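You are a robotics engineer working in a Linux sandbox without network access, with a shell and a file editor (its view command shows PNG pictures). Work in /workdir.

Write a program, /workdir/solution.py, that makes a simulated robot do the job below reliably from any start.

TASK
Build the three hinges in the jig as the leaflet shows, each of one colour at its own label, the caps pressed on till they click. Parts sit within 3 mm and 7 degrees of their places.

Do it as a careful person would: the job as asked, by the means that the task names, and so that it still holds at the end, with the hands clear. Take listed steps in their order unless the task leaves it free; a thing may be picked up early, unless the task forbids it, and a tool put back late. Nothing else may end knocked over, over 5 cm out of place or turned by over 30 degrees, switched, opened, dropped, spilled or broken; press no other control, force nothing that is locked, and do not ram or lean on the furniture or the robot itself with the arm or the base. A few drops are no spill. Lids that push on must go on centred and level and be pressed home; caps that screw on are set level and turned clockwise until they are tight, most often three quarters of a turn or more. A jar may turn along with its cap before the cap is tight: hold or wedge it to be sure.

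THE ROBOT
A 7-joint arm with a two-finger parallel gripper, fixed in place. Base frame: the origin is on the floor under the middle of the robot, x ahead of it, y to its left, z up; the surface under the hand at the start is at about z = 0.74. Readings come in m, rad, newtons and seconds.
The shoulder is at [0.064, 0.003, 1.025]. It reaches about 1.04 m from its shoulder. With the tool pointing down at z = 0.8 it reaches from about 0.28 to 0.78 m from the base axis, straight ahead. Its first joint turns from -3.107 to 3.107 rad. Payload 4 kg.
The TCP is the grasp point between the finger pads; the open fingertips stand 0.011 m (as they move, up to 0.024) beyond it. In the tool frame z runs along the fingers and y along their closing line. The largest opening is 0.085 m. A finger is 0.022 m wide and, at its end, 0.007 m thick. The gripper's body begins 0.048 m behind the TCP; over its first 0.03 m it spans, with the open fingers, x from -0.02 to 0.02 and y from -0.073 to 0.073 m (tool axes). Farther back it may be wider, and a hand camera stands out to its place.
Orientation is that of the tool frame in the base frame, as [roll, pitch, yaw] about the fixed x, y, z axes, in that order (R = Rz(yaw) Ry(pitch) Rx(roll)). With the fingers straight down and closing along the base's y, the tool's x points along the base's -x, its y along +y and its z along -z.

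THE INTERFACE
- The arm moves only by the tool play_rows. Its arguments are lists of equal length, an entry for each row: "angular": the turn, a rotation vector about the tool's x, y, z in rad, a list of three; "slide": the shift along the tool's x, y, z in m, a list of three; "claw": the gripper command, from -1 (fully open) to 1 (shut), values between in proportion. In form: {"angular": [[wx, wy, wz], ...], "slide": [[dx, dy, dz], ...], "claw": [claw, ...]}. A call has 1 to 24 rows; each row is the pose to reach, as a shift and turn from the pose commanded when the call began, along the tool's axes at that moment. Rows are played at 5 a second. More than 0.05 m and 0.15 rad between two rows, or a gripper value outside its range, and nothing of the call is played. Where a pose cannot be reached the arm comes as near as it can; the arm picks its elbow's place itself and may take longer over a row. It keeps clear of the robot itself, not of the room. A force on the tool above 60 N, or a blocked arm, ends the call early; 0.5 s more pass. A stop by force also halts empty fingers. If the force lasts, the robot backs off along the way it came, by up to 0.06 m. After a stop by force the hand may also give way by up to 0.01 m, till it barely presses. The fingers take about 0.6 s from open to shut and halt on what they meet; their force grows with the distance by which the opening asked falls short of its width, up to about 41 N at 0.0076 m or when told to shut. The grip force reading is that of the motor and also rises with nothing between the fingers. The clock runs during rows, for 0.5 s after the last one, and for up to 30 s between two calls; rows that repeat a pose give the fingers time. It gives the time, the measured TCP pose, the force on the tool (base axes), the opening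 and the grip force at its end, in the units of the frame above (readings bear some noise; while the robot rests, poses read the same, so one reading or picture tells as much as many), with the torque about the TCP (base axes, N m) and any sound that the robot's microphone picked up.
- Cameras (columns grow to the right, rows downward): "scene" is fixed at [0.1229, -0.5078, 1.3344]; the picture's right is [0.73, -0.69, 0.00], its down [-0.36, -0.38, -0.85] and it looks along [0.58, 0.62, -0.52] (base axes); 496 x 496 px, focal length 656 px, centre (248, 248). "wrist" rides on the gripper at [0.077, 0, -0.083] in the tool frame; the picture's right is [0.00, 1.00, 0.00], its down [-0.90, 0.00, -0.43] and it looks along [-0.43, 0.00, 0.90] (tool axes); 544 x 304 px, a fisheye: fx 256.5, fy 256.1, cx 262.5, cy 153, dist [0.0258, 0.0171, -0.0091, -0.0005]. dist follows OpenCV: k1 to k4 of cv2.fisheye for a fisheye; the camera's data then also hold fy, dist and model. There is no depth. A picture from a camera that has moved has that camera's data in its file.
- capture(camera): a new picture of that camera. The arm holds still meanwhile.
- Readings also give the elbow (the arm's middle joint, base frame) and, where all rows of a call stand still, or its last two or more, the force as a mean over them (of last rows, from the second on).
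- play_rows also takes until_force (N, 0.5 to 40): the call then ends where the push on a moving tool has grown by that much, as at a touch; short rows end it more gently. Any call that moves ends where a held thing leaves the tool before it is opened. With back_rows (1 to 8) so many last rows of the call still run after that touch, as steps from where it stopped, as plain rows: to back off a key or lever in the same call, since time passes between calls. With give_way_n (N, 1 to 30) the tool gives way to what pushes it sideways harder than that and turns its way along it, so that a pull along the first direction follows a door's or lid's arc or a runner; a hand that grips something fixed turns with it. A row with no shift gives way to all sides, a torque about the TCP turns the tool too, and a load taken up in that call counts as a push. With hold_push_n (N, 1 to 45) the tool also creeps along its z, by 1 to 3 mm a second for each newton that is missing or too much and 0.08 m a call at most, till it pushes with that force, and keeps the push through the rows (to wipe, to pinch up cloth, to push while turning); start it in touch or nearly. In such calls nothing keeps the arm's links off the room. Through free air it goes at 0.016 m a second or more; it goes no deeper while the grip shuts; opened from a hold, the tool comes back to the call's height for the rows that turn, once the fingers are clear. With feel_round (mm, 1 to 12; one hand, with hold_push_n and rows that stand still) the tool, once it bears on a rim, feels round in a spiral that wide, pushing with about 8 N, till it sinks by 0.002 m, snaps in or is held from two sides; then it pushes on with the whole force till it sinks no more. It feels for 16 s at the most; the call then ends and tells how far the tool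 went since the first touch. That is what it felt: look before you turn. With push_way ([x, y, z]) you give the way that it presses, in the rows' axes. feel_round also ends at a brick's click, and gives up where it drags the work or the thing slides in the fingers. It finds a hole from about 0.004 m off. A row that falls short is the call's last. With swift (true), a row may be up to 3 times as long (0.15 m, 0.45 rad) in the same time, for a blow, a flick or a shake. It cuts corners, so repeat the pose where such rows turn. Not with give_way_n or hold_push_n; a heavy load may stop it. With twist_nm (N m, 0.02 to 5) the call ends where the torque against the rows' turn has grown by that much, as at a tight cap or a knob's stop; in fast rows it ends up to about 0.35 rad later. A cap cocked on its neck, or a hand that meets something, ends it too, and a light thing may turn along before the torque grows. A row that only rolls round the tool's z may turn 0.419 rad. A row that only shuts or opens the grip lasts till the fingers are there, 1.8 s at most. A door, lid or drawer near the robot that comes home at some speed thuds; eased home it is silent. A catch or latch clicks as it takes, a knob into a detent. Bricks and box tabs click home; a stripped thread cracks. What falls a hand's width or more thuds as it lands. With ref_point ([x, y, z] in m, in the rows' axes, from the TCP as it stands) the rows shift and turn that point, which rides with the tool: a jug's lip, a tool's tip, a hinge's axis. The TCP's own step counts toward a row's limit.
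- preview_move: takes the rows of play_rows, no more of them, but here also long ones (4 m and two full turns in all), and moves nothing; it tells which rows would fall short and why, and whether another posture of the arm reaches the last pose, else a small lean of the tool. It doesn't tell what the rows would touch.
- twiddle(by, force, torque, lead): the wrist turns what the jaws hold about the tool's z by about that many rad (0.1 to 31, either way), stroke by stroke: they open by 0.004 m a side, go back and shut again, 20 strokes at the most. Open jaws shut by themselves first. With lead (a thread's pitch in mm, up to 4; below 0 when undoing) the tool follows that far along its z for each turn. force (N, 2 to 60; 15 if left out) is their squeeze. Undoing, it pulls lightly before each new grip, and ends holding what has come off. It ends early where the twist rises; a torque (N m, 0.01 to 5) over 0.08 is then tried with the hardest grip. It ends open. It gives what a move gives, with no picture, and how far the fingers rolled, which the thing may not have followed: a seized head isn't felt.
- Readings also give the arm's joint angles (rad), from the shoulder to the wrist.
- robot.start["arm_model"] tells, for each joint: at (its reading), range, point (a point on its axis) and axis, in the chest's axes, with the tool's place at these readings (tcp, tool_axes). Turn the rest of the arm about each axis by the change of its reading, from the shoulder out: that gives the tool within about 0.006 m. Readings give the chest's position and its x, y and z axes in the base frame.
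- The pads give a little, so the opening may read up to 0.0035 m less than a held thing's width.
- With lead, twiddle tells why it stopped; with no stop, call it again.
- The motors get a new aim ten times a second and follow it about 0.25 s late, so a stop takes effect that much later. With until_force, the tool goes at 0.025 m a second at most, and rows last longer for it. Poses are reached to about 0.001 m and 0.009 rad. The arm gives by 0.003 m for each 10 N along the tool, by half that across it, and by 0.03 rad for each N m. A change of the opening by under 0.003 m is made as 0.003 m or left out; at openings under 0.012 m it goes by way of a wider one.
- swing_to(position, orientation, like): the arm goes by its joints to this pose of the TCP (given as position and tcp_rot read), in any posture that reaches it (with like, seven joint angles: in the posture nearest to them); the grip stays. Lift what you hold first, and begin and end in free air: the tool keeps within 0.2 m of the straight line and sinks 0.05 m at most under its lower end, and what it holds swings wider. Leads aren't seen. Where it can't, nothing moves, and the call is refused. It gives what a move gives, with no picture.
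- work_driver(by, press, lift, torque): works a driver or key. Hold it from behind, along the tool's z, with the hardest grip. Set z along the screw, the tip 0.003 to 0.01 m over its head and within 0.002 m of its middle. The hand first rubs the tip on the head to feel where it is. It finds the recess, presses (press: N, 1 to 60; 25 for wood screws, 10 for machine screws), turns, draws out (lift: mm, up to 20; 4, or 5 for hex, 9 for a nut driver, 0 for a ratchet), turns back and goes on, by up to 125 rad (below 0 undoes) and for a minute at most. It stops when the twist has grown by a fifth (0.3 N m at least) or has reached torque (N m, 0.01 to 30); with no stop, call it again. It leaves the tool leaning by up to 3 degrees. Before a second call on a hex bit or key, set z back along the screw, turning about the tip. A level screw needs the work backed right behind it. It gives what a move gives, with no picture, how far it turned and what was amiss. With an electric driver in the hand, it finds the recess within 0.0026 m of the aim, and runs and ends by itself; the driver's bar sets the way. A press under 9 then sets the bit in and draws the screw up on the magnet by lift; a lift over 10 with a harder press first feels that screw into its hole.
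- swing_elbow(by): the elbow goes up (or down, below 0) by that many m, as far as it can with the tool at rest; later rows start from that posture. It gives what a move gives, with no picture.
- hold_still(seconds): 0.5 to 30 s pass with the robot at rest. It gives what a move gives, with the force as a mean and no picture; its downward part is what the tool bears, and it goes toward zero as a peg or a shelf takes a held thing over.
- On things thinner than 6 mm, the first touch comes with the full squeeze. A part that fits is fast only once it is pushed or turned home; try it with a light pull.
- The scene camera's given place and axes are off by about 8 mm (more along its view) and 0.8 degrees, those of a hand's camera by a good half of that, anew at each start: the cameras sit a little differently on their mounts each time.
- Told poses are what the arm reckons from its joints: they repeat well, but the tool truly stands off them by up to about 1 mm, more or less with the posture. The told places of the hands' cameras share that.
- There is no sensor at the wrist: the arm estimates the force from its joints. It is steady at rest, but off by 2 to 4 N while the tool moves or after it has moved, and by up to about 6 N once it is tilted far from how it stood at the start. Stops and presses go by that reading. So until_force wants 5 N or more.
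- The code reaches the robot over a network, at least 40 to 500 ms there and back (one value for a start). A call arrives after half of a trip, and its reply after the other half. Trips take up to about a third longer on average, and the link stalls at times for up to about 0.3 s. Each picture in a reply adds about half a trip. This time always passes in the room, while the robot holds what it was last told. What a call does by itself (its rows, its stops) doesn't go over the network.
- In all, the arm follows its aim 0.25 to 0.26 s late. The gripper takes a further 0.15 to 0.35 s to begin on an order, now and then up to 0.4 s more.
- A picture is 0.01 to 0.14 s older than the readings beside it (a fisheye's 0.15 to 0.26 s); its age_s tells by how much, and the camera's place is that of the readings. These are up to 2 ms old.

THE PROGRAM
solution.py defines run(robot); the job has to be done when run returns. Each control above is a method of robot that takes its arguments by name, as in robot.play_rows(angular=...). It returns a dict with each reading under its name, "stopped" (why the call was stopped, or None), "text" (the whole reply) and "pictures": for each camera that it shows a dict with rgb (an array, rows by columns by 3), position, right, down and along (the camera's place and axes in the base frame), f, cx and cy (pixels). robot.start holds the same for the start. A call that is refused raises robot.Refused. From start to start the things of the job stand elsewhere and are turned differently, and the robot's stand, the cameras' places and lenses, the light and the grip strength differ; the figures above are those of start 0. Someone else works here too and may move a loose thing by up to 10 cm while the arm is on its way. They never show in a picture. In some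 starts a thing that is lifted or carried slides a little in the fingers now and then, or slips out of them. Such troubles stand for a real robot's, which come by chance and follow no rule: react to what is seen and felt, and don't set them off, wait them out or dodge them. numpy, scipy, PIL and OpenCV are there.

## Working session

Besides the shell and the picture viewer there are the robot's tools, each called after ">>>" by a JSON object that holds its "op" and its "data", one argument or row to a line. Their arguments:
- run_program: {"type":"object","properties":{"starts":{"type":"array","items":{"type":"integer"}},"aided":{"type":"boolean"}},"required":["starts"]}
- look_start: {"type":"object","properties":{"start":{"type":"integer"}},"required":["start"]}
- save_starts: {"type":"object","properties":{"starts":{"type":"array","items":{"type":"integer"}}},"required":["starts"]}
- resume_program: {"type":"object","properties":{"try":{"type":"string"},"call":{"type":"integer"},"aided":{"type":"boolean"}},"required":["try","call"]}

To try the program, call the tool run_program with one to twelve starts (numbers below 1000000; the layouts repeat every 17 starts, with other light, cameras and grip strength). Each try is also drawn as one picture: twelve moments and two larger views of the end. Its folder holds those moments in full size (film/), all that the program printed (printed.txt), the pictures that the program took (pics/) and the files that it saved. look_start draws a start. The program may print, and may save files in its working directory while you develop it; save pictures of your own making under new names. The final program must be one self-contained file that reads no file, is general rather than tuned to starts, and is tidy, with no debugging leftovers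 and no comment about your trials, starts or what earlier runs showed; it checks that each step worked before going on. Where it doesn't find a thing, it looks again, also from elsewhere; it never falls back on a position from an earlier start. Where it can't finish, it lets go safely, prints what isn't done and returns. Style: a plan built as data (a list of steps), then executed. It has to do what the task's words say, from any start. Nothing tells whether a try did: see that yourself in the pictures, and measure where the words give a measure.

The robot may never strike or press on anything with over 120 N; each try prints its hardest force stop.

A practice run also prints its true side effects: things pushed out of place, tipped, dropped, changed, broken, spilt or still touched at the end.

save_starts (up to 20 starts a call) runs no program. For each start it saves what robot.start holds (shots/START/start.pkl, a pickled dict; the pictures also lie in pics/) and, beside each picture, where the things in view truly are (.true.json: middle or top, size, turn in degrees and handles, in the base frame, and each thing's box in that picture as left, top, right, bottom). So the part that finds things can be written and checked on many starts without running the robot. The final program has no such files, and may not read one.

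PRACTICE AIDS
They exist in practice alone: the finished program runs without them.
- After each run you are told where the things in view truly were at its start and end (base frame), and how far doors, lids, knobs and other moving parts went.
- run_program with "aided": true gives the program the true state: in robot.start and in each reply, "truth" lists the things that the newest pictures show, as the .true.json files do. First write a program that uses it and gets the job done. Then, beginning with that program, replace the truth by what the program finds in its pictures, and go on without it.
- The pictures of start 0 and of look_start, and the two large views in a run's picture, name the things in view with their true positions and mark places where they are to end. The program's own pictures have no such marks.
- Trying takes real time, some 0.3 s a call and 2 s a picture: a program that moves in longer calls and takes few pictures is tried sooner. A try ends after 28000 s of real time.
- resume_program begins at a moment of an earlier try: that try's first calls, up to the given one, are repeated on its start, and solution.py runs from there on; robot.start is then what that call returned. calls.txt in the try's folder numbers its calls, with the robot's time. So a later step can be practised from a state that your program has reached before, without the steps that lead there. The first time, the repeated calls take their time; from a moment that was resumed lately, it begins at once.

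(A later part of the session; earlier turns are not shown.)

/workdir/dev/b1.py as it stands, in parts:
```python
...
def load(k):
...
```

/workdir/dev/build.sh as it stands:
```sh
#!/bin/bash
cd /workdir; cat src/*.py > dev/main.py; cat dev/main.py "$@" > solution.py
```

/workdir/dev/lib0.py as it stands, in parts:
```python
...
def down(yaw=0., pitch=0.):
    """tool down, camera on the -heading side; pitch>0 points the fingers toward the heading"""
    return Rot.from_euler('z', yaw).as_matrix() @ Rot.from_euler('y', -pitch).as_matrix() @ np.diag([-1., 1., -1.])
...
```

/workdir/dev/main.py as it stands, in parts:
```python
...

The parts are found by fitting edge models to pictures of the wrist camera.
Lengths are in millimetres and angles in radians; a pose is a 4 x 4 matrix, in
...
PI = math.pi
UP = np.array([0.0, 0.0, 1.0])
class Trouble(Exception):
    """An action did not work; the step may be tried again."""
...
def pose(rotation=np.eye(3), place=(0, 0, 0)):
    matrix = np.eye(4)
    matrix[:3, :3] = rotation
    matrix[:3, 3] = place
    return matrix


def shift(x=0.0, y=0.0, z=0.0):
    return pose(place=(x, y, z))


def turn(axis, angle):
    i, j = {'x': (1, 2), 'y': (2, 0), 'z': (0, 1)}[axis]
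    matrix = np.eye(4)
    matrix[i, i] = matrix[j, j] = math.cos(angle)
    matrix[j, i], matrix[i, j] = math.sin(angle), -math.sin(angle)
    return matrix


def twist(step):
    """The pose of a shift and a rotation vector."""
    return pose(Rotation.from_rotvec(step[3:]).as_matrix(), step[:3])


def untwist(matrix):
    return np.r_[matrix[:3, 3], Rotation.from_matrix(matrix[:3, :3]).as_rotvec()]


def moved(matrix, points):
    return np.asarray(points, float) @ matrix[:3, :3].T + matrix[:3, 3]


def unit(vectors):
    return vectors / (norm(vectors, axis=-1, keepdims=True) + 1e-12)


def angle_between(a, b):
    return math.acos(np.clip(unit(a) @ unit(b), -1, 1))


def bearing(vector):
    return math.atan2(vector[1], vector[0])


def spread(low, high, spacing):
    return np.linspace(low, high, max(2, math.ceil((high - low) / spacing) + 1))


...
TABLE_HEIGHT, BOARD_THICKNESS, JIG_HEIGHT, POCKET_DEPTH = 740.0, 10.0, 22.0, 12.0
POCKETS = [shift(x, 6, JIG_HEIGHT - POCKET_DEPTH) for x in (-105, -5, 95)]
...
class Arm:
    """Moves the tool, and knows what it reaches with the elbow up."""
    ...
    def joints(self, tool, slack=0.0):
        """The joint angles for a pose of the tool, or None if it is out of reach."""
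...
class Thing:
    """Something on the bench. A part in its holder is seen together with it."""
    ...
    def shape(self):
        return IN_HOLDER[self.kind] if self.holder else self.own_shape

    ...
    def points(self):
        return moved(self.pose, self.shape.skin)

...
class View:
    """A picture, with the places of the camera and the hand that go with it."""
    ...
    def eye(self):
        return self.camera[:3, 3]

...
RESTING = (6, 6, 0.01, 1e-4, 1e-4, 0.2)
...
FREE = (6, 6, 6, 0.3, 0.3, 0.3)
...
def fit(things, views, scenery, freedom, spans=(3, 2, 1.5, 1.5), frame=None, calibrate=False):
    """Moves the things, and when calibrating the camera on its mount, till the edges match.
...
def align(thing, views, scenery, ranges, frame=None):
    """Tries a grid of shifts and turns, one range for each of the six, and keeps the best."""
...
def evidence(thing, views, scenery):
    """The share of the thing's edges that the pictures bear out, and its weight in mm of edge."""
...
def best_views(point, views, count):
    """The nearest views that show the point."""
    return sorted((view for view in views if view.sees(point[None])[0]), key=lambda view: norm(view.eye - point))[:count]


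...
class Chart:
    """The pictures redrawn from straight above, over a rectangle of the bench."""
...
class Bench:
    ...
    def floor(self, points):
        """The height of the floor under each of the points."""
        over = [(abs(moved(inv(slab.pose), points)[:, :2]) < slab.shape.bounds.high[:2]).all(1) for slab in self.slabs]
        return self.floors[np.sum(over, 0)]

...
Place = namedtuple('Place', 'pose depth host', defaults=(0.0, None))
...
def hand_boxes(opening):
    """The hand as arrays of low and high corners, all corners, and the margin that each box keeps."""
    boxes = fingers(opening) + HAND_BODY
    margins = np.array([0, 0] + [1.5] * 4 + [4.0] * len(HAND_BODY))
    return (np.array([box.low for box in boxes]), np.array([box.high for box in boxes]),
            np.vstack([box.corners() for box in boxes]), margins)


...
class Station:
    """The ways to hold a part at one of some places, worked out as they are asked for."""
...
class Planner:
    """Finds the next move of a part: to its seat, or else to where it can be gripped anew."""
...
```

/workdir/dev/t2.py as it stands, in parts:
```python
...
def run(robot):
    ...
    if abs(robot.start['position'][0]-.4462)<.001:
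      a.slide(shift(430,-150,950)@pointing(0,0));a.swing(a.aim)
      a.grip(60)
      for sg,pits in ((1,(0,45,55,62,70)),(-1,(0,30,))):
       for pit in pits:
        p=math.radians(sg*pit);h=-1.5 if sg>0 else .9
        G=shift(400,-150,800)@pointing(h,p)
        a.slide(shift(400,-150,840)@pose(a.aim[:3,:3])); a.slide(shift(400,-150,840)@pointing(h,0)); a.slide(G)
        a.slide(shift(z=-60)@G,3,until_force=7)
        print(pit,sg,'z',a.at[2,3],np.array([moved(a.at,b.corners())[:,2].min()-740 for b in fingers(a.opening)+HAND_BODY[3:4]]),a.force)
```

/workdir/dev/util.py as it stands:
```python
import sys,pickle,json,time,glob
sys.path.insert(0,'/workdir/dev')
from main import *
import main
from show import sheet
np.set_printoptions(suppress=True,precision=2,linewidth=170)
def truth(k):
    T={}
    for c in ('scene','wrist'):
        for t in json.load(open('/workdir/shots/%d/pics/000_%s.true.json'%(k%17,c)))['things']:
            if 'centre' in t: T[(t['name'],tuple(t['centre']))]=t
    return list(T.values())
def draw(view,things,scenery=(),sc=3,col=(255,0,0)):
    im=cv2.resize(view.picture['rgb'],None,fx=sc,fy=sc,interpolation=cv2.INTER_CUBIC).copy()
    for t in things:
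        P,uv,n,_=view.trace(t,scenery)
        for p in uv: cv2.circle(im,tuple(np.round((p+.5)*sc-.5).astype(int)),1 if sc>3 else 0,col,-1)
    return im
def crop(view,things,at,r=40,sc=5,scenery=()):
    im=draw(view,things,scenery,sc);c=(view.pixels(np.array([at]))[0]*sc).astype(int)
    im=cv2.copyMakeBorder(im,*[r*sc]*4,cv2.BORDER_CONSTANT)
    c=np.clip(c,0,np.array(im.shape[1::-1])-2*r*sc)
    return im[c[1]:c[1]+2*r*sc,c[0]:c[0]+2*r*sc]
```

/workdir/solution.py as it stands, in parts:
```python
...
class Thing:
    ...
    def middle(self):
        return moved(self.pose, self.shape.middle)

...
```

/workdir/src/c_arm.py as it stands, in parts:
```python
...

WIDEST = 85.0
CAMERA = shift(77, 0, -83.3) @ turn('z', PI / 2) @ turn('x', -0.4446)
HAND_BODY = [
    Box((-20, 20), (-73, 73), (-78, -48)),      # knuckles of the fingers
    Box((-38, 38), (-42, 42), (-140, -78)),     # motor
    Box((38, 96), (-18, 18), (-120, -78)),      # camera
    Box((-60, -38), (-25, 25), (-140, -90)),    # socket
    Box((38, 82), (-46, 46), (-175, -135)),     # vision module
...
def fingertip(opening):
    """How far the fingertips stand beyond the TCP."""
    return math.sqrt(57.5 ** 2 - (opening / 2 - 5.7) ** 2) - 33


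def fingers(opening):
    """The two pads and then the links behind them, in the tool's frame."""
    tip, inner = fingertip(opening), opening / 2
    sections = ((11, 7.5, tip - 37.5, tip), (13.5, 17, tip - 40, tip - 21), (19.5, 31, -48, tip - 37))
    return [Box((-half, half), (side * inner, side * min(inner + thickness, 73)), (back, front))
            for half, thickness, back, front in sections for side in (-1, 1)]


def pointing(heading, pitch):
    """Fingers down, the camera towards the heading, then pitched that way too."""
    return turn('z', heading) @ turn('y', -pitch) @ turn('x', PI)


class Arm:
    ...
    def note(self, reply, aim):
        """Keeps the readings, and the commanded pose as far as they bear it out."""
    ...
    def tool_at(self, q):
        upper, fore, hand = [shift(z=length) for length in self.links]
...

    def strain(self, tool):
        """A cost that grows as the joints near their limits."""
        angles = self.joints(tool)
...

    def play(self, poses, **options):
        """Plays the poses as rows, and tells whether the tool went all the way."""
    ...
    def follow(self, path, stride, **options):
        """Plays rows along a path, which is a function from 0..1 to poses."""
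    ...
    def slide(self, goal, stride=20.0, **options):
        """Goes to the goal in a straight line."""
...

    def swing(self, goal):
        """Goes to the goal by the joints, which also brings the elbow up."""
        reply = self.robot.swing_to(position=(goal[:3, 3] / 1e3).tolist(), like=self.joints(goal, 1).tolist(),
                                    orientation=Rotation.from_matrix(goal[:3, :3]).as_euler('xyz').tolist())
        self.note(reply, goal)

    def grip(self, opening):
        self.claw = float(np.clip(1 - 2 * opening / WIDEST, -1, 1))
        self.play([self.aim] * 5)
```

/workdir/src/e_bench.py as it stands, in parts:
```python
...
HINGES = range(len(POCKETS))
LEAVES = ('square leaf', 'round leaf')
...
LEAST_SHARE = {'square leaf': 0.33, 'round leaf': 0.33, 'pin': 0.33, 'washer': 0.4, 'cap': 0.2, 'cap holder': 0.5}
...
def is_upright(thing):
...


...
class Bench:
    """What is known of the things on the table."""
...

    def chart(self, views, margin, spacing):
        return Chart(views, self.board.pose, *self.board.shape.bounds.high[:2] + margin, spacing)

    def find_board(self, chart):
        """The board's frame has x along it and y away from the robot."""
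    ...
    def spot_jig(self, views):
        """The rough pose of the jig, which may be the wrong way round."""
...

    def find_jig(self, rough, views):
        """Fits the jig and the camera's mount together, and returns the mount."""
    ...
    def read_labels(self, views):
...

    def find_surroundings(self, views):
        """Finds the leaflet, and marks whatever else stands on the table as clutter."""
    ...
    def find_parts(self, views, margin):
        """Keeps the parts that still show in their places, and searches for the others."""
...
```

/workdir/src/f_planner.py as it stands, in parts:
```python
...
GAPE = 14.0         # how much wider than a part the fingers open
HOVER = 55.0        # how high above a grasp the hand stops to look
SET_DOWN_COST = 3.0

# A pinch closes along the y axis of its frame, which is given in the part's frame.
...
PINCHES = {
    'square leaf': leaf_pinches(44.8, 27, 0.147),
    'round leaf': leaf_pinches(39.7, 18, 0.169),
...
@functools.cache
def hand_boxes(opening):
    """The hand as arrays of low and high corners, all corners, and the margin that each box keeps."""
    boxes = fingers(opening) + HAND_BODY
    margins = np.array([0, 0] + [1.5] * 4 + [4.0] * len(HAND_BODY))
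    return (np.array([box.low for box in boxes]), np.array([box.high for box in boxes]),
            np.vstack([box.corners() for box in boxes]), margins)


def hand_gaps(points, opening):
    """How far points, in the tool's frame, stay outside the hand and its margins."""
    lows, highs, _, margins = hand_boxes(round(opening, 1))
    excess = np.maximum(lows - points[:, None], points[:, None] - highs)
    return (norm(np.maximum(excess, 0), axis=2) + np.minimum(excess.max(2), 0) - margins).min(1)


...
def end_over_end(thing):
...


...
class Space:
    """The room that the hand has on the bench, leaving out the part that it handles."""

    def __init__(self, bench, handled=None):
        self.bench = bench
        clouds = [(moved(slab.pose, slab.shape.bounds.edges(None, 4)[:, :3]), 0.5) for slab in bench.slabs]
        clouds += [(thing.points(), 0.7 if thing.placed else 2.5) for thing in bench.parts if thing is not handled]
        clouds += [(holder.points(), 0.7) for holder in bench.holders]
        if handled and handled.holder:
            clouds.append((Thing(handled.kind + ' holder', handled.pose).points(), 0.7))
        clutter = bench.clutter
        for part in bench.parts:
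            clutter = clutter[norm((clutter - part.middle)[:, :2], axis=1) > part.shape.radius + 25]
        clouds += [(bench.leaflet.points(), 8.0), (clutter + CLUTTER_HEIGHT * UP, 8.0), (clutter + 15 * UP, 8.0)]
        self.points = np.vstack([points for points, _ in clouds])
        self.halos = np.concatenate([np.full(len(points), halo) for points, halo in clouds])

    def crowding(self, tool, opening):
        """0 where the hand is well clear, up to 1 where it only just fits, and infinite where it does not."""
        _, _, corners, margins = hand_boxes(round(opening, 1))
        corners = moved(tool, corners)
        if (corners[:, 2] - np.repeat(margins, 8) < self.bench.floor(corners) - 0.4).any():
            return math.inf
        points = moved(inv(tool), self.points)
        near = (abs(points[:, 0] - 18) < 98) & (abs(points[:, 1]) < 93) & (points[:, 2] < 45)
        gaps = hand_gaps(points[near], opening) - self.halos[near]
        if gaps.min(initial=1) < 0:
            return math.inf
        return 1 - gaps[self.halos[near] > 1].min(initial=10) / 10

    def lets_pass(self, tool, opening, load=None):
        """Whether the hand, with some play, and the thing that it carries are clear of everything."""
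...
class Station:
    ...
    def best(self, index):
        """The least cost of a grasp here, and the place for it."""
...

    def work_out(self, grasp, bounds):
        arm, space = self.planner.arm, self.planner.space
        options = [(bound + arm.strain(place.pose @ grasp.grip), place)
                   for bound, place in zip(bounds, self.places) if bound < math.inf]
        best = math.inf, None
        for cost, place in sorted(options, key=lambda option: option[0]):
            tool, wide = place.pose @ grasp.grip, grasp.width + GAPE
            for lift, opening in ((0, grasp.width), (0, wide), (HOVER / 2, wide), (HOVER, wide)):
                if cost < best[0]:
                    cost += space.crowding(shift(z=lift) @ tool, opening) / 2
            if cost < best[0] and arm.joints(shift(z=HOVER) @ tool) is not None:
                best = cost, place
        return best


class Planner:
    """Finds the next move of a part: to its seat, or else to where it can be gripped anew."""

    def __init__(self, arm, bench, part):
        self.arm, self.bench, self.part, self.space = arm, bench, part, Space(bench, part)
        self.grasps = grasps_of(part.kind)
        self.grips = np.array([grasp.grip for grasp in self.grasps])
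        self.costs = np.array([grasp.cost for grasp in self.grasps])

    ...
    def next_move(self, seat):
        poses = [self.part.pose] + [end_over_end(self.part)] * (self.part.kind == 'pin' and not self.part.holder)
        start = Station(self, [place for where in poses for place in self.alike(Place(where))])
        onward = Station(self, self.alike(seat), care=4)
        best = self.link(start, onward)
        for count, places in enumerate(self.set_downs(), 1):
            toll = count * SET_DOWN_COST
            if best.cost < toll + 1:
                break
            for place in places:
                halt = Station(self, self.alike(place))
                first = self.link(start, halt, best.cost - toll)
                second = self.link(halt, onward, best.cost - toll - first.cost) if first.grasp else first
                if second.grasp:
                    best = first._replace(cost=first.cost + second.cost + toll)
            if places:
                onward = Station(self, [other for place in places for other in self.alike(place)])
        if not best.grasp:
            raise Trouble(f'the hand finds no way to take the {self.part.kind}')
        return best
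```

View /workdir/tmp/a.png

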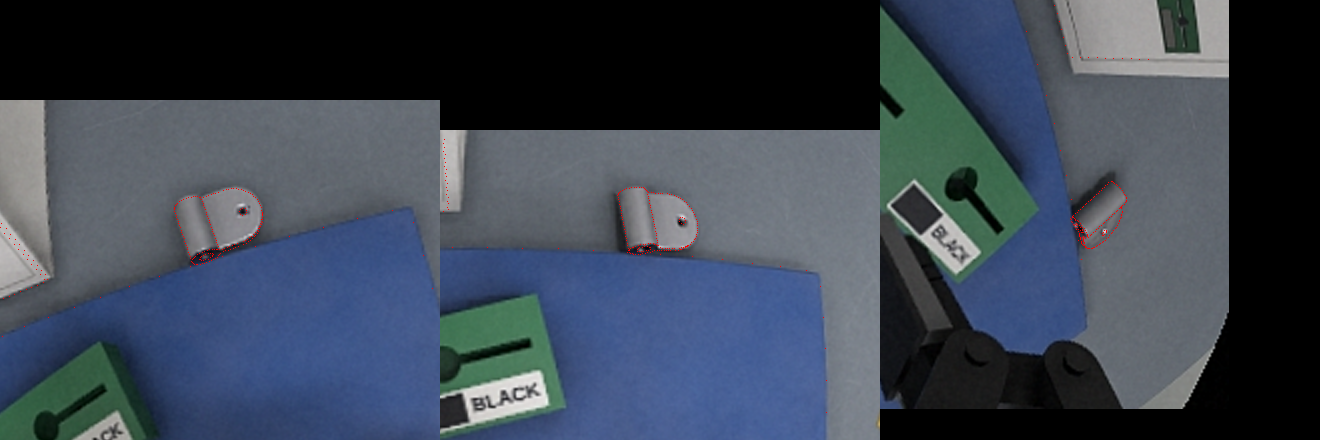

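```bash
cd /workdir; cat > dev/p3.py <<'EOF'
from b1 import *
class R:
    def __init__(s,k): s.start=pickle.load(open('shots/%d/start.pkl'%(k%17),'rb'))
k=21;b=pickle.load(open('tmp/B%d.pkl'%k,'rb'));a=Arm(R(k))
p=[p for p in b.parts if p.kind=='round leaf' and p.hinge==0][0]
P=Planner(a,b,p);st=Station(P,[Place(p.pose)])
for i in np.where(st.bounds[:,0]<math.inf)[0]:
    g=P.grasps[i];T=p.pose@g.grip
    if a.joints(T,.2) is None or T[2,0]<0: continue
    lo,hi,c,m=hand_boxes(round(g.width,1));c=moved(T,c);fl=(c[:,2]-b.floor(c)).reshape(-1,8).min(1)
    if fl[:2].min()<-1.5: continue
    pts=moved(inv(T),P.space.points);ex=np.maximum(lo-pts[:,None],pts[:,None]-hi);gp=(norm(np.maximum(ex,0),axis=2)+np.minimum(ex.max(2),0)-P.space.halos[:,None]).min(0)
    print('c%.1f'%g.cost,round(math.degrees(math.atan2(T[2,0],-T[2,2]))),'roll %.2f'%T[2,1],a.joints(T,.2)[3].round(2),fl.round(),gp.round())
EOF
python dev/p3.py
```

```text
c3.2 57 roll -0.00 0.62 [  0.   0.  -1.   9.   3.   3.  20.  21.  85.   9. 116.  48.] [ 2.  6. -1.  3. 14.  5.  7. 22. 89.  2. 98. 14.]
c2.7 57 roll -0.00 0.6 [ -1.  -1.   8.   8.   2.   2.  19.  20.  84.   8. 115.  47.] [ 2.  6. -1.  3. 12.  3.  7. 23. 88.  3. 97. 14.]
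c3.2 49 roll -0.00 0.46 [  0.   0.   2.  12.   8.   8.  29.  35.  92.  26. 130.  69.] [  4.   9.   1.   7.  15.   8.  11.  37.  93.  22. 112.  37.]
c2.7 49 roll -0.00 0.45 [ -1.  -1.  11.  11.   7.   7.  27.  33.  91.  25. 128.  68.] [  4.   9.   1.   7.  13.   6.  10.  37.  92.  22. 111.  37.]
```

```bash
cd /workdir; python - <<'EOF'
p='/workdir/src/f_planner.py';s=open(p).read()
s=s.replace('''def hand_boxes(opening):
    """The hand as arrays of low and high corners, all corners, and the margin that each box keeps."""
    boxes = fingers(opening) + HAND_BODY
    margins = np.array([0, 0] + [1.5] * 4 + [4.0] * len(HAND_BODY))
''','''def hand_boxes(opening, margin):
    """The hand as arrays of low and high corners, all corners, and the margin that each box keeps."""
    boxes = fingers(opening) + HAND_BODY
    margins = np.array([0, 0] + [margin - 2.5] * 4 + [margin] * len(HAND_BODY))
''')
s=s.replace('''def hand_gaps(points, opening):''','''def hand_gaps(points, opening, margin=MARGIN):''')
s=s.replace("hand_boxes(round(opening, 1))\n    excess","hand_boxes(round(opening, 1), margin)\n    excess")
s=s.replace("hand_boxes(round(opening, 1))","hand_boxes(round(opening, 1), self.margin)")
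s=s.replace("hand_gaps(points[near], opening) -","hand_gaps(points[near], opening, self.margin) -")
s=s.replace("""    def __init__(self, bench, handled=None):
        self.bench = bench
""","""    def __init__(self, bench, handled=None, margin=MARGIN):
        self.bench, self.margin = bench, margin
""")
s=s.replace("SET_DOWN_COST = 3.0\n","MARGIN = 4.0        # what the body of the hand keeps from things\nSET_DOWN_COST = 3.0\n")
s=s.replace("""    def __init__(self, arm, bench, part):
        self.arm, self.bench, self.part, self.space = arm, bench, part, Space(bench, part)
""","""    def __init__(self, arm, bench, part, margin):
        self.arm, self.bench, self.part, self.space = arm, bench, part, Space(bench, part, margin)
""")
s=s.replace("""        if not best.grasp:
            raise Trouble(f'the hand finds no way to take the {self.part.kind}')
        return best
""","""        return best


def plan_move(arm, bench, part, seat):
    for margin in (MARGIN, MARGIN / 2, 0):
        move = Planner(arm, bench, part, margin).next_move(seat)
        if move.grasp:
            return move
    raise Trouble(f'the hand finds no way to take the {part.kind}')
""")
open(p,'w').write(s)
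p='/workdir/src/c_arm.py';s=open(p).read()
s=s.replace("WIDEST = 85.0\n","WIDEST = 85.0\nTOUCH = 9.0     # newtons at which a guarded move ends\n")
s=s.replace('''    def swing(self, goal):''','''    def steer(self, goal, tip, heights):
        """Comes down over the goal by stages, and keeps the tip, a point of the tool, in line by the readings."""
        if not self.slide(shift(z=heights[0]) @ goal @ inv(self.at) @ self.aim, 10):
            return False
        for height in heights[1:]:
            error = moved(goal, tip) + height * UP - moved(self.at, tip)
            if not self.slide(shift(*error) @ self.aim, 5, until_force=TOUCH):
                return False
        return True

    def rise(self, height):
        return self.slide(shift(z=height) @ self.aim, 10)

    def swing(self, goal):''')
open(p,'w').write(s)
EOF
cat > src/g_job.py <<'EOF'


# ---------------------------------------------------------------- the job

# Where each kind of part sits over the floor of its pocket, how far it slides to
# get there, on which kind of part, and from how high above that it is let go.
Seat = namedtuple('Seat', 'pose depth host drop')
SEATS = {
    'square leaf': Seat(shift(), 12.0, None, 0.0),
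    'pin': Seat(shift(z=14), 22.0, 'square leaf', 0.0),
    'washer': Seat(shift(z=36), 31.0, 'pin', 3.5),
    'round leaf': Seat(shift(z=41) @ turn('z', PI), 26.0, 'pin', 0.0),
    'cap': Seat(shift(z=70.3), 6.7, 'round leaf', 0.0),
}

# The rounds of the camera over the board: the lines that it follows, its heading
# against the board's y axis, and how far around the board it searches.
Sweep = namedtuple('Sweep', 'lines heading margin')
SWEEPS = [Sweep((-115, 50), 0.0, 80), Sweep((-240, -70, 90), 0.6, 200), Sweep((-280, -130, 20, 120), -0.6, 250)]
STRAIGHT_DOWN = 0.44    # the pitch of the hand at which its camera looks straight down
DETOURS = [(0, 0), (30, 0), (60, 0), (60, 50), (100, 0), (100, 70), (140, 40), (140, 140), (180, 240)]


class Builder:
    """Carries out the steps of the plan. A step that does not work raises Trouble."""

    def __init__(self, robot):
        self.robot, self.arm, self.bench = robot, Arm(robot), Bench()
        self.mount = None                       # how the camera sits, once that is measured
        self.held = self.grip = None            # the part in the hand, and the tool's pose in its frame

    # ------------------------------------------------ moving and looking

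    def carried(self, tool):
        return self.held and Thing(self.held.kind, tool @ inv(self.grip))

    def expect(self, arrived, complaint):
        """Raises Trouble if the part has left the hand or a move has not arrived."""
        if self.held and self.arm.opening < 4:
            kind, self.held = self.held.kind, None
            raise Trouble(f'the {kind} slipped out of the hand')
        if not arrived:
            raise Trouble(complaint)

    def way_to(self, goal):
        """Stretches of a path in joint space, raised and drawn in as far as it takes to be clear."""
        arm, space = self.arm, Space(self.bench, self.held)

        def stretch(a, b):
            return lambda t: arm.tool_at(a + t * (b - a))

        def blocked(path):
            count = math.ceil(norm(path(1)[:3, 3] - path(0)[:3, 3]) / 12) + 8
            return sum(not space.lets_pass(tool, arm.opening, self.carried(tool))
                       for tool in map(path, np.linspace(0, 1, count)))

        ways = []
        for lift, pull in DETOURS:
            raised = [shift(*-pull * unit(end[:3, 3] * (1, 1, 0)) + lift * UP) @ end for end in (arm.aim, goal)]
            stops = [arm.joints(arm.aim, PI)] + [arm.joints(tool, 0.15) for tool in raised + [goal]]
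            if all(stop is not None for stop in stops):
                paths = [stretch(a, b) for a, b in zip(stops, stops[1:]) if norm(a - b) > 1e-4]
                ways.append((sum(map(blocked, paths)), paths))
                if not ways[-1][0]:
                    break
        return min(ways, key=lambda way: way[0], default=(0, None))

    def travel(self, goal):
        tight, paths = self.way_to(goal)
        self.expect(paths is not None, 'there is no way for the hand')
        for path in paths:
            self.expect(self.arm.follow(path, 30, **({'until_force': 2 * TOUCH} if tight else {})),
                        'the arm was stopped on its way')
        self.arm.lift_elbow()

    def look(self):
        self.expect(self.arm.play([self.arm.aim] * 2), 'the arm does not come to rest')
        picture = self.robot.capture(camera='wrist')['pictures']['wrist']
        return self.view_of(picture, self.arm.opening)

    def view_of(self, picture, opening):
        return View(picture, np.eye(4), opening, 6) if self.mount is None else View(picture, self.mount, opening, 1.5)

    def look_at(self, target, distance, heading, pitch):
        """Takes a picture of the target, with the hand as near to this heading and pitch as it can be."""
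        sight, options, space = (pointing(heading, pitch) @ CAMERA)[:3, 2], [], Space(self.bench)
        for swerve, tilt, back in itertools.product(np.radians(range(-180, 180, 15)), np.radians(range(-25, 60, 10)), (0, 50)):
            camera = pointing(heading + swerve, tilt) @ CAMERA
            tool = shift(*target - (distance + back) * camera[:3, 2] - camera[:3, 3]) @ pointing(heading + swerve, tilt)
            options.append((4 * angle_between(camera[:3, 2], sight) + abs(swerve) + back / 50 + self.arm.strain(tool), tool))
        for cost, tool in sorted(options, key=lambda option: option[0]):
            if cost < math.inf and space.lets_pass(shift(z=-10) @ tool, self.arm.opening):
                self.travel(tool)
                return [self.look()]
        return []

    @property
    def outward(self):
        return bearing(self.bench.board.pose[:3, 1])

    @property
    def home(self):
        shoulder = self.arm.shoulder
        return shift(*shoulder) @ turn('z', bearing(self.bench.board.pose[:3, 3] - shoulder)) @ shift(420) @ pointing(0, 0)

    def sweep(self, sweep):
        self.arm.grip(WIDEST)
        length = self.bench.board.shape.bounds.high[0] + sweep.margin - 145
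        xs, views = spread(-length, length, 160), []
        for y in sweep.lines:
            for x in xs:
                views += self.look_at(moved(self.bench.board.pose, (x, y, 0)), 280, self.outward + sweep.heading, STRAIGHT_DOWN)
            xs = xs[::-1]
        return views

    # ------------------------------------------------ finding things

    def survey(self):
        """Finds the board, the jig and the parts, and measures how the camera sits on the hand."""
        bench = self.bench
        scene = self.robot.capture(camera='scene') if bench.board else self.robot.start
        bench.find_board(Chart([View(scene['pictures']['scene'])], shift(400), 700, 1100, 4))
        self.arm.swing(self.home)
        views = self.sweep(SWEEPS[0])
        bench.find_board(bench.chart(views, 140, 2))

        rough = bench.spot_jig(views)
        target = (moved(rough, JIG_HEIGHT * UP) + moved(bench.board.pose, (0, -70, 10))) / 2
        close = [view for heading, pitch in ((1, 0.1), (2.1, -0.1), (-1, 0.1), (-2.1, -0.1), (0, 0.7))
                 for view in self.look_at(target, 215, self.outward + heading, pitch)]
        self.mount = bench.find_jig(rough, close + best_views(target, views, 2))

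        views, close = ([self.view_of(view.picture, WIDEST) for view in group] for group in (views, close))
        bench.find_board(bench.chart(views, 140, 2))
        bench.read_labels(views + close)
        bench.find_surroundings(views)
        bench.find_parts(views + close, SWEEPS[0].margin)

    def find(self, kind, hinge):
        """The loose part for a hinge. If it is not known, the camera goes further and further round."""
        for sweep in [None] + SWEEPS:
            if sweep:
                self.bench.find_parts(self.sweep(sweep), sweep.margin)
            for part in self.bench.parts:
                if part.kind == kind and not part.placed and part.hinge in (None, hinge):
                    return part
        raise Trouble(f'no {kind} is to be found')

    def confirm(self, part, views):
        """Forgets the part if the pictures do not show it where it was fitted."""
        if evidence(part, views, self.bench.scenery).share < 0.8 * LEAST_SHARE[part.kind]:
            self.bench.parts.remove(part)
            self.bench.misses.append(part.middle)
            raise Trouble(f'the {part.kind} is not where it was')

    def inspect(self, part):
        """Takes a close look at a part that does not stand, and sees which of its ends is which."""
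        axis = bearing(part.pose[:3, 2])
        views = [view for heading, pitch in ((self.outward, STRAIGHT_DOWN), (axis, -0.25), (axis + PI, -0.25))
                 for view in self.look_at(part.middle, 175, heading, pitch)]
        others = [thing for thing in self.bench.scenery if thing is not part]
        guesses = [Thing(part.kind, part.pose)] + [Thing(part.kind, end_over_end(part))] * (part.pose[2, 2] < 0.7)
        for guess in guesses:
            fit([guess], views, others, FREE, (8, 6, 5, 4, 3, 3, 2, 2, 1.5, 1.5))
        part.pose = max(guesses, key=lambda guess: evidence(guess, views, others).weight).pose
        self.confirm(part, views)

    def locate(self, part, view):
        align(part, [view], self.bench.scenery, (4, 4, 0, 0, 0, 0.09 * (part.kind in LEAVES)))
        fit([part], [view], self.bench.scenery, RESTING, (3, 3, 2, 2, 1.5))
        self.confirm(part, [view])

    def measure_grip(self, view):
        """Sees how the part sits between the fingers."""
        part = self.held
        part.pose = view.tool @ inv(self.grip)
        pads = view.tool @ shift(z=fingertip(self.arm.opening) - 5)
        align(part, [view], [], (4, 0, 4, 0, 0.13, 0), pads)
        fit([part], [view], [], (1.5, 0.3, 1.5, 0.02, 0.06, 0.04), (3, 3, 2, 2, 1.5), pads)
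        self.grip = inv(part.pose) @ view.tool

    def aim_at(self, place, view):
        """The place, shifted to where the picture shows its host."""
        if place.host is None:
            return place.pose
        host, scenery = copy.copy(place.host), [thing for thing in self.bench.scenery if thing is not place.host]
        fit([host], [view], scenery, (1.5, 1.5, 0.01, 1e-4, 1e-4, 0.01), (4, 3, 2, 1.5), place.pose)
        return host.pose @ inv(place.host.pose) @ place.pose

    # ------------------------------------------------ handling parts

    def pick(self, part, move):
        arm, grasp = self.arm, move.grasp
        part.pose = move.start
        self.travel(shift(z=HOVER) @ part.pose @ grasp.grip)
        arm.grip(grasp.width + GAPE)
        view = self.look()
        self.locate(part, view)

        goal = part.pose @ grasp.grip @ inv(view.tool) @ arm.at
        arm.steer(goal, fingertip(grasp.width) * UP, (HOVER - 10, 12, 4, 0))
        self.expect(norm(arm.at[:3, 3] - goal[:3, 3]) < 3, f'the fingers met something by the {part.kind}')
        arm.grip(0)
        self.expect(abs(arm.opening - grasp.width) < 4, f'the fingers did not close on the {part.kind}')

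        self.held, self.grip = part, grasp.grip @ inv(goal) @ arm.at
        if part.holder:
            self.bench.holders.append(Thing(part.kind + ' holder', part.pose))
        part.holder = part.placed = False
        self.expect(arm.rise(HOVER), f'the {part.kind} does not come free')

    def lower_into(self, place):
        """Brings the held part over its place, aims by a picture, and slides it down."""
        arm = self.arm
        tool = place.pose @ self.grip
        aside = unit(tool[:3, 0] * (1, 1, 0)) * -14 + unit(tool[:3, 1] * (1, 1, 0)) * 10
        self.travel(shift(*aside + (place.depth + 18) * UP) @ tool)
        view = self.look()
        self.measure_grip(view)
        goal = self.aim_at(place, view) @ self.grip @ inv(view.tool) @ arm.at
        foot = inv(self.grip)[:3, 3]

        arm.steer(goal, foot, place.depth + np.array([14, 9, 5, 2]))
        self.expect(True, '')
        arm.slide(shift(z=-place.depth - 2) @ arm.aim, 5, until_force=TOUCH)
        self.expect(True, '')
        return goal

    def release(self):
        self.held.pose, self.held = self.arm.at @ inv(self.grip), None
        self.arm.grip(self.arm.opening + GAPE)
        self.arm.rise(HOVER)

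    def press(self):
        """Presses the held cap down till it clicks, holding the hand in line as the arm bends."""
        arm = self.arm
        start, rest, sent = arm.at, arm.force[2], np.eye(4)
        clicked = False
        for _ in range(40):
            error = untwist(inv(arm.at) @ shift(z=arm.at[2, 3] - start[2, 3]) @ start)
            step = twist(0.7 * error + np.r_[-2.0 * arm.at[2, :3], 0, 0, 0])
            arm.play([arm.aim @ step] * 2)
            sent = sent @ step
            clicked = 'snap' in arm.reply['text']
            if clicked or arm.force[2] - rest > 48:
                break
        arm.slide(arm.aim @ inv(sent) @ shift(*(arm.at[2, 3] - start[2, 3]) * start[2, :3] * 0), 5)
        return clicked

    def seat(self, kind, hinge):
        seat = SEATS[kind]
        host = self.bench.placed(seat.host, hinge) if seat.host else self.bench.jig
        where = shift(z=seat.drop) @ self.bench.jig.pose @ POCKETS[hinge] @ seat.pose
        if seat.host:
            where[:2, 3] = host.pose[:2, 3]
        return Place(where, seat.depth - seat.drop, host)

    def mount_part(self, kind, hinge):
        """Puts a part on its hinge, by way of set-downs if it needs another grip."""
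        seat = self.seat(kind, hinge)
        for _ in range(4):
            part = self.find(kind, hinge)
            if not is_upright(part):
                self.inspect(part)
            move = plan_move(self.arm, self.bench, part, seat)
            self.pick(part, move)
            goal = self.lower_into(move.place)
            seated = move.place.host is seat.host
            if kind == 'cap' and seated:
                self.press()
            self.release()
            part.pose = move.place.pose
            if seated:
                part.pose = shift(z=-SEATS[kind].drop) @ part.pose
                part.placed, part.hinge = True, hinge
                self.check_seat(part)
                return
            if move.place.host:
                self.bench.holders.remove(move.place.host)
                part.holder = True
        raise Trouble(f'the {kind} could not be brought to its hinge')

    def check_seat(self, part):
        view = self.look()
        fit([part], [view], self.bench.scenery, (0.5, 0.5, 0.01, 1e-4, 1e-4, 0.05), (3, 2, 1.5), part.pose)

    def recover(self):
        """Sets down what the hand holds, and gets clear."""
        if self.held:
            self.release()
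        else:
            self.arm.grip(self.arm.opening + GAPE)
            self.arm.rise(HOVER)

    def withdraw(self):
        self.travel(self.home)


Step = namedtuple('Step', 'name action arguments')
PLAN = ([Step('survey the bench', Builder.survey, ())]
        + [Step(f'put the {kind} on hinge {hinge + 1}', Builder.mount_part, (kind, hinge))
           for kind in SEATS for hinge in HINGES]
        + [Step('take the hand away', Builder.withdraw, ())])
ATTEMPTS = 3


def run(robot):
    builder = Builder(robot)
    for index, step in enumerate(PLAN):
        for _ in range(ATTEMPTS):
            try:
                step.action(builder, *step.arguments)
                break
            except Trouble as trouble:
                print(f'{step.name}: {trouble}')
                builder.recover()
        else:
            print('Not done:', '; '.join(step.name for step in PLAN[index:-1]))
            return
    print('The three hinges are built.')
EOF
python - <<'EOF'
p='/workdir/src/e_bench.py';s=open(p).read()
s=s.replace('''    def chart(self, views''','''    def placed(self, kind, hinge):
        return next((part for part in self.parts if part.placed and (part.kind, part.hinge) == (kind, hinge)), None)

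    def chart(self, views''')
open(p,'w').write(s)
p='/workdir/src/c_arm.py';s=open(p).read()
s=s.replace('''    def grip(self, opening):''','''    def lift_elbow(self):
        """The arm lets its elbow wander, which costs it reach."""
        if abs(self.reply['joint angles'][2]) > 0.5:
            self.note(self.robot.swing_elbow(by=0.4), self.aim)

    def grip(self, opening):''')
open(p,'w').write(s)
EOF
grep -n "joint angles" runs/010_start17/printed.txt | head -2; sed -n 1,12p runs/010_start17/calls.txt | cut -c1-200; python - <<'EOF'
import pickle
s=pickle.load(open('/workdir/shots/0/start.pkl','rb'));print(s.keys())
L=pickle.load(open('/workdir/runs/005_start0/log.pkl','rb'));print(L[5].keys());print([o['text'] for o in L if 'snap' in o.get('text','')][:1])
t=[o['truth'] for o in L if o.get('truth')];print(t[3][:2] if t else None)
EOF
```

```text
1 7.8 s swing_to
2 11.2 s play_rows
3 11.7 s capture
4 13.9 s play_rows
5 14.3 s capture
6 16.6 s play_rows
7 16.9 s capture
8 20.1 s play_rows
9 20.5 s capture
10 22.9 s play_rows
11 23.3 s capture
12 25.6 s play_rows
dict_keys(['stopped', 'text', 't', 'position', 'tcp_rot', 'force', 'wrist_torque', 'gripper_width', 'gripper_force', 'joint angles', 'elbow', 'chest position', 'chest axes', 'pictures', 'arm_model'])
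dict_keys(['stopped', 'text', 't', 'position', 'tcp_rot', 'force', 'wrist_torque', 'gripper_width', 'gripper_force', 'joint angles', 'elbow', "joints allow a turn about the tool's z of", 'chest position', 'chest axes', 'truth', 'pictures', 'taken', 'tag', 'cmd'])
[]
[{'name': 'hinge jig', 'centre': [0.69, 0.13, 0.761], 'size': [0.3, 0.06, 0.022], 'yaw': -90.0, 'tilt': 0, 'foot_top_z': [0.75, 0.772]}, {'name': 'square hinge leaf', 'centre': [0.654, 0.352, 0.768], 'size': [0.054, 0.018, 0.036], 'yaw': 174.0, 'tilt': 0, 'foot_top_z': [0.75, 0.786]}]
```

```bash
cd /workdir; cat > dev/debug.py <<'EOF'


import pickle as _pk, traceback as _tb, time as _time
np.set_printoptions(suppress=True, precision=2, linewidth=200)
_LOG = []; _F = None; _R = None
def _say(*a):
    print('[%d]' % _R.n, *a, file=_F, flush=True)
class _Spy:
    def __init__(s, robot): s.robot, s.start, s.Refused, s.n, s.truth = robot, robot.start, robot.Refused, 0, None
    def __getattr__(s, name):
        f = getattr(s.robot, name)
        def call(**k):
            r = f(**k); s.n += 1
            if r.get('pictures'): s.truth = r.get('truth')
            extra = [l for l in r['text'].split('\n') if any(w in l for w in ('heard', 'reach', 'short', 'stopped', 'left', 'felt', 'slip'))]
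            if extra or r.get('stopped') or name not in ('play_rows', 'capture'): _say('   ', name, r.get('stopped'), extra, 'q', r.get('joint angles') if name != 'play_rows' else '')
            _LOG.append(dict(n=s.n, call=name, args=k, reply={a: b for a, b in r.items() if a != 'pictures'}))
            return r
        return call
def _wrap(cls, name, after=None, before=None):
    f = getattr(cls, name)
    def g(self, *a, **k):
        pre = before(self, *a) if before else None
        try: r = f(self, *a, **k)
        except Trouble as e:
            _say('TROUBLE in', name, e); raise
        if after: after(self, r, pre, *a)
        return r
    setattr(cls, name, g)
def _d(a, b): return untwist(inv(a) @ b) * [1, 1, 1, 1e3, 1e3, 1e3]
def _true(part):
    if not _R.truth: return ''
    m = moved(part.pose, part.own_shape.middle)
    ts = [t for t in _R.truth if part.kind.split()[0] in t['name'] and 'centre' in t]
    if not ts: return ''
    t = min(ts, key=lambda t: norm(np.array(t['centre']) * 1e3 - m))
    return 'off %s tilt %s/%.0f' % ((m - np.array(t['centre']) * 1e3).round(1), t.get('tilt'), math.degrees(angle_between(part.pose[:3, 2], UP)))
def _desc(T): return 'r%.0f p%.0f h%.0f' % (norm(T[:2, 3]), math.degrees(math.atan2(T[2, 0], -T[2, 2])), math.degrees(bearing(T[:3, 0])))
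def _keep(tag, b, view, **k):
    _LOG.append(dict(n=_R.n, tag=tag, picture=view.picture, mount=b.mount, opening=b.arm.opening, at=b.arm.at,
                     things=[(t.kind, t.pose, t.holder) for t in b.bench.scenery], **k))
def _a_look(b, v, pre): b._view = v; _keep('look', b, v)
_wrap(Builder, 'look', _a_look)
def _a_survey(b, r, pre):
    _say('mount', _d(np.eye(4), b.mount), 'parts', len(b.bench.parts), 'holders', len(b.bench.holders)); _pk.dump((b.bench, b.mount), open('bench.pkl', 'wb'))
_wrap(Builder, 'survey', _a_survey)
_wrap(Bench, 'find_parts', lambda b, r, pre, *a: _say('found', len(b.parts), [(p.kind, p.hinge, p.middle.round().tolist()) for p in b.parts if not p.placed and not any(p is q for q in pre)] if pre else ''), lambda b, *a: list(b.parts))
def _b_mount(b, kind, hinge):
    _say('=====', kind, hinge); _pk.dump((_R.n, b.bench, b.mount, b.arm.aim, b.arm.claw), open('state_%d.pkl' % _R.n, 'wb'))
_wrap(Builder, 'mount_part', None, _b_mount)
_wrap(Builder, 'pick', lambda b, r, pre, part, m: _say('picked w %.1f' % b.arm.opening, 'grip change', _d(m.grasp.grip, b.grip)),
      lambda b, part, m: _say('plan c%.1f g%.1f w%.0f' % (m.cost, m.grasp.cost, m.grasp.width), _desc(m.start @ m.grasp.grip), '->', _desc(m.place.pose @ m.grasp.grip), m.place.host and m.place.host.kind))
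def _a_locate(b, r, pre, part, v):
    _say('locate', (part.pose[:3, 3] - pre[:3, 3]), 'e%.2f' % evidence(part, [v], b.bench.scenery).share, _true(part)); _keep('locate', b, v, part=(part.kind, part.pose, part.holder), prior=pre)
_wrap(Builder, 'locate', _a_locate, lambda b, part, v: part.pose)
_wrap(Builder, 'inspect', lambda b, r, pre, part: _say('inspect', _d(pre, part.pose), _true(part)), lambda b, part: part.pose)
def _a_grip(b, r, pre, v):
    foot = inv(b.grip)[:3, 3] - inv(pre)[:3, 3]
    _say('in hand foot', foot, 'turn', untwist(inv(b.grip) @ pre)[3:] * 1e3, 'e%.2f' % evidence(b.held, [v], []).share, _true(b.held)); _keep('grip', b, v, part=(b.held.kind, b.held.pose, False), prior=v.tool @ inv(pre))
_wrap(Builder, 'measure_grip', _a_grip, lambda b, v: b.grip)
def _a_aim(b, r, pre, place, v):
    _say('host shift', r[:3, 3] - place.pose[:3, 3]); _keep('host', b, v, goal=r, prior=place.pose, host=place.host and (place.host.kind, place.host.pose))
_wrap(Builder, 'aim_at', _a_aim)
def _a_lower(b, goal, pre, place):
    foot = inv(b.grip)[:3, 3]
    _say('lowered: foot off', moved(b.arm.at, foot) - moved(goal, foot), 'force', b.arm.force, 'w %.1f' % b.arm.opening)
_wrap(Builder, 'lower_into', _a_lower)
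_wrap(Builder, 'press', lambda b, r, pre: _say('press', r, 'moved', b.arm.at[:3, 3] - pre[:3, 3], 'force', b.arm.force), lambda b: b.arm.at)
def _a_check(b, r, pre, part):
    _say('seat', _d(pre, part.pose), 'e%.2f' % evidence(part, [b._view], b.bench.scenery).share, _true(part)); _keep('seat', b, b._view, part=(part.kind, part.pose, False), prior=pre)
_wrap(Builder, 'check_seat', _a_check, lambda b, part: part.pose)
_wrap(Builder, 'way_to', lambda b, r, pre, g: r[0] and _say('TIGHT way', r[0], _desc(b.arm.aim), _desc(g)))
PLAN = [s._replace(action=getattr(Builder, s.action.__name__)) if s.action.__name__ != 'g' else s for s in PLAN]
_run = run
def run(robot):
    global _F, _R
    _F = open('trace.txt', 'w'); _R = _Spy(robot); t0 = _time.time()
    try: _run(_R)
    except BaseException: _say(_tb.format_exc()); raise
    finally:
        _say('real time', _time.time() - t0); _pk.dump(_LOG, open('log.pkl', 'wb'))
EOF
bash dev/build.sh dev/debug.py; python -c "import solution"; wc -l solution.py
```

```text
1553 solution.py
```

>>> {"op": "run_program", "data": {
  "starts": [9,11],
  "aided": true
}}

```text
start 9: the program crashed; ended at 71 s after 51 calls; force stops 0; side effects: none; picture: runs/011_start9/film.png
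truly, at the start (base frame, m): hinge jig middle [0.64, 0.23, 0.761], turned -90.0 degrees; square hinge leaf middle [0.634, 0.531, 0.768], turned -175.0 degrees; hinge pin middle [0.54, 0.39, 0.776], turned -90.0 degrees; bearing washer middle [0.54, 0.258, 0.761], turned -90.0 degrees; round hinge leaf middle [0.712, -0.02, 0.768], turned 147.0 degrees; square hinge leaf middle [0.505, 0.432, 0.768], turned 37.0 degrees; hinge pin middle [0.54, 0.348, 0.776], turned -90.0 degrees; bearing washer middle [0.54, 0.21, 0.761], turned -90.0 degrees; round hinge leaf middle [0.586, -0.003, 0.768], turned 147.0 degrees; square hinge leaf middle [0.683, 0.452, 0.768], turned -25.0 degrees; hinge pin middle [0.54, 0.306, 0.776], turned -90.0 degrees; bearing washer middle [0.54, 0.162, 0.761], turned -90.0 degrees; round hinge leaf middle [0.527, -0.056, 0.768], turned 160.0 degrees; hinge cap middle [0.54, 0.071, 0.762], turned -90.0 degrees; hinge cap middle [0.54, 0.028, 0.762], turned -90.0 degrees; hinge cap middle [0.54, 0.114, 0.762], turned -90.0 degrees
truly, at the end (base frame, m): hinge jig middle [0.64, 0.23, 0.761], turned -90.0 degrees; square hinge leaf middle [0.634, 0.531, 0.768], turned -175.0 degrees; hinge pin middle [0.54, 0.39, 0.776], turned -90.0 degrees; bearing washer middle [0.54, 0.258, 0.761], turned -90.0 degrees; round hinge leaf middle [0.712, -0.02, 0.768], turned 147.0 degrees; square hinge leaf middle [0.505, 0.432, 0.768], turned 37.0 degrees; hinge pin middle [0.54, 0.348, 0.776], turned -90.0 degrees; bearing washer middle [0.54, 0.21, 0.761], turned -90.0 degrees; round hinge leaf middle [0.586, -0.003, 0.768], turned 147.0 degrees; square hinge leaf middle [0.683, 0.452, 0.768], turned -25.0 degrees; hinge pin middle [0.54, 0.306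, 0.776], turned -90.0 degrees; bearing washer middle [0.54, 0.162, 0.761], turned -90.0 degrees; round hinge leaf middle [0.527, -0.056, 0.768], turned 160.0 degrees; hinge cap middle [0.54, 0.071, 0.762], turned -90.0 degrees; hinge cap middle [0.54, 0.028, 0.762], turned -90.0 degrees; hinge cap middle [0.54, 0.114, 0.762], turned -90.0 degrees
Traceback (most recent call last):
  File "solution.py", line 1550, in run
    try: _run(_R)
         ~~~~^^^^
  File "solution.py", line 1464, in run
    step.action(builder, *step.arguments)
    ~~~~~~~~~~~^^^^^^^^^^^^^^^^^^^^^^^^^^
  File "solution.py", line 1499, in g
    if after: after(self, r, pre, *a)
              ~~~~~^^^^^^^^^^^^^^^^^^
  File "solution.py", line 1517, in _a_survey
    _say('mount', _d(np.eye(4), b.mount), 'parts', len(b.bench.parts), 'holders', len(b.bench.holders)); _pk.dump((b.bench, b.mount), open('bench.pkl', 'wb'))
                                                                                                         ~~~~~~~~^^^^^^^^^^^^^^^^^^^^^^^^^^^^^^^^^^^^^^^^^^^^^
_pickle.PicklingError: Can't pickle <class '<run_path>.Bench'>: import of module '<run_path>' failed

start 11: the program crashed; ended at 74 s after 52 calls; force stops 0; side effects: none; picture: runs/011_start11/film.png
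truly, at the start (base frame, m): hinge jig middle [0.69, -0.02, 0.761], turned -90.0 degrees; square hinge leaf middle [0.664, 0.207, 0.768], turned 85.0 degrees; hinge pin middle [0.59, 0.14, 0.776], turned -90.0 degrees; bearing washer middle [0.59, 0.008, 0.761], turned -90.0 degrees; round hinge leaf middle [0.786, -0.273, 0.768], turned 10.0 degrees; square hinge leaf middle [0.565, 0.185, 0.768], turned 18.0 degrees; hinge pin middle [0.59, 0.098, 0.776], turned -90.0 degrees; bearing washer middle [0.59, -0.04, 0.761], turned -90.0 degrees; round hinge leaf middle [0.679, -0.277, 0.768], turned 156.0 degrees; square hinge leaf middle [0.804, 0.281, 0.768], turned 27.0 degrees; hinge pin middle [0.59, 0.056, 0.776], turned -90.0 degrees; bearing washer middle [0.59, -0.088, 0.761], turned -90.0 degrees; round hinge leaf middle [0.58, -0.28, 0.768], turned 88.0 degrees; hinge cap middle [0.59, -0.179, 0.762], turned -90.0 degrees; hinge cap middle [0.59, -0.222, 0.762], turned -90.0 degrees; hinge cap middle [0.59, -0.136, 0.762], turned -90.0 degrees
truly, at the end (base frame, m): hinge jig middle [0.69, -0.02, 0.761], turned -90.0 degrees; square hinge leaf middle [0.664, 0.207, 0.768], turned 85.0 degrees; hinge pin middle [0.59, 0.14, 0.776], turned -90.0 degrees; bearing washer middle [0.59, 0.008, 0.761], turned -90.0 degrees; round hinge leaf middle [0.786, -0.273, 0.768], turned 10.0 degrees; square hinge leaf middle [0.565, 0.185, 0.768], turned 18.0 degrees; hinge pin middle [0.59, 0.098, 0.776], turned -90.0 degrees; bearing washer middle [0.59, -0.04, 0.761], turned -90.0 degrees; round hinge leaf middle [0.679, -0.277, 0.768], turned 156.0 degrees; square hinge leaf middle [0.804, 0.281, 0.768], turned 27.0 degrees; hinge pin middle [0.59, 0.056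, 0.776], turned -90.0 degrees; bearing washer middle [0.59, -0.088, 0.761], turned -90.0 degrees; round hinge leaf middle [0.58, -0.28, 0.768], turned 88.0 degrees; hinge cap middle [0.59, -0.179, 0.762], turned -90.0 degrees; hinge cap middle [0.59, -0.222, 0.762], turned -90.0 degrees; hinge cap middle [0.59, -0.136, 0.762], turned -90.0 degrees
Traceback (most recent call last):
  File "solution.py", line 1550, in run
    try: _run(_R)
         ~~~~^^^^
  File "solution.py", line 1464, in run
    step.action(builder, *step.arguments)
    ~~~~~~~~~~~^^^^^^^^^^^^^^^^^^^^^^^^^^
  File "solution.py", line 1499, in g
    if after: after(self, r, pre, *a)
              ~~~~~^^^^^^^^^^^^^^^^^^
  File "solution.py", line 1517, in _a_survey
    _say('mount', _d(np.eye(4), b.mount), 'parts', len(b.bench.parts), 'holders', len(b.bench.holders)); _pk.dump((b.bench, b.mount), open('bench.pkl', 'wb'))
                                                                                                         ~~~~~~~~^^^^^^^^^^^^^^^^^^^^^^^^^^^^^^^^^^^^^^^^^^^^^
_pickle.PicklingError: Can't pickle <class '<run_path>.Bench'>: import of module '<run_path>' failed
```

```bash
cd /workdir; python - <<'EOF'
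p='/workdir/dev/debug.py';s=open(p).read()
s=s.replace("def _a_survey","""def _plain(t): return dict(kind=t.kind, pose=t.pose, holder=t.holder, paint=t.paint, hinge=t.hinge, placed=t.placed)
def _state(b):
    n = b.bench
    return dict(n=_R.n, mount=b.mount, aim=b.arm.aim, claw=b.arm.claw, board=(n.board.pose, n.board.shape.bounds.low, n.board.shape.bounds.high), jig=n.jig.pose, leaflet=n.leaflet.pose,
                parts=[_plain(t) for t in n.parts], holders=[_plain(t) for t in n.holders], labels=n.labels, clutter=n.clutter.astype(np.float32), model=_R.start.get('arm_model'))
def _a_survey""")
s=s.replace("; _pk.dump((b.bench, b.mount), open('bench.pkl', 'wb'))","")
s=s.replace("_pk.dump((_R.n, b.bench, b.mount, b.arm.aim, b.arm.claw), open('state_%d.pkl' % _R.n, 'wb'))","_LOG.append(dict(n=_R.n, tag='state', step=(kind, hinge), state=_state(b)))")
s=s.replace("    except BaseException: _say(_tb.format_exc()); raise","    except Exception: _say(_tb.format_exc()); print('CRASH', _tb.format_exc()[-300:])")
open(p,'w').write(s)
EOF
bash dev/build.sh dev/debug.py; python -c "import solution"
```

```text
(no output)
```

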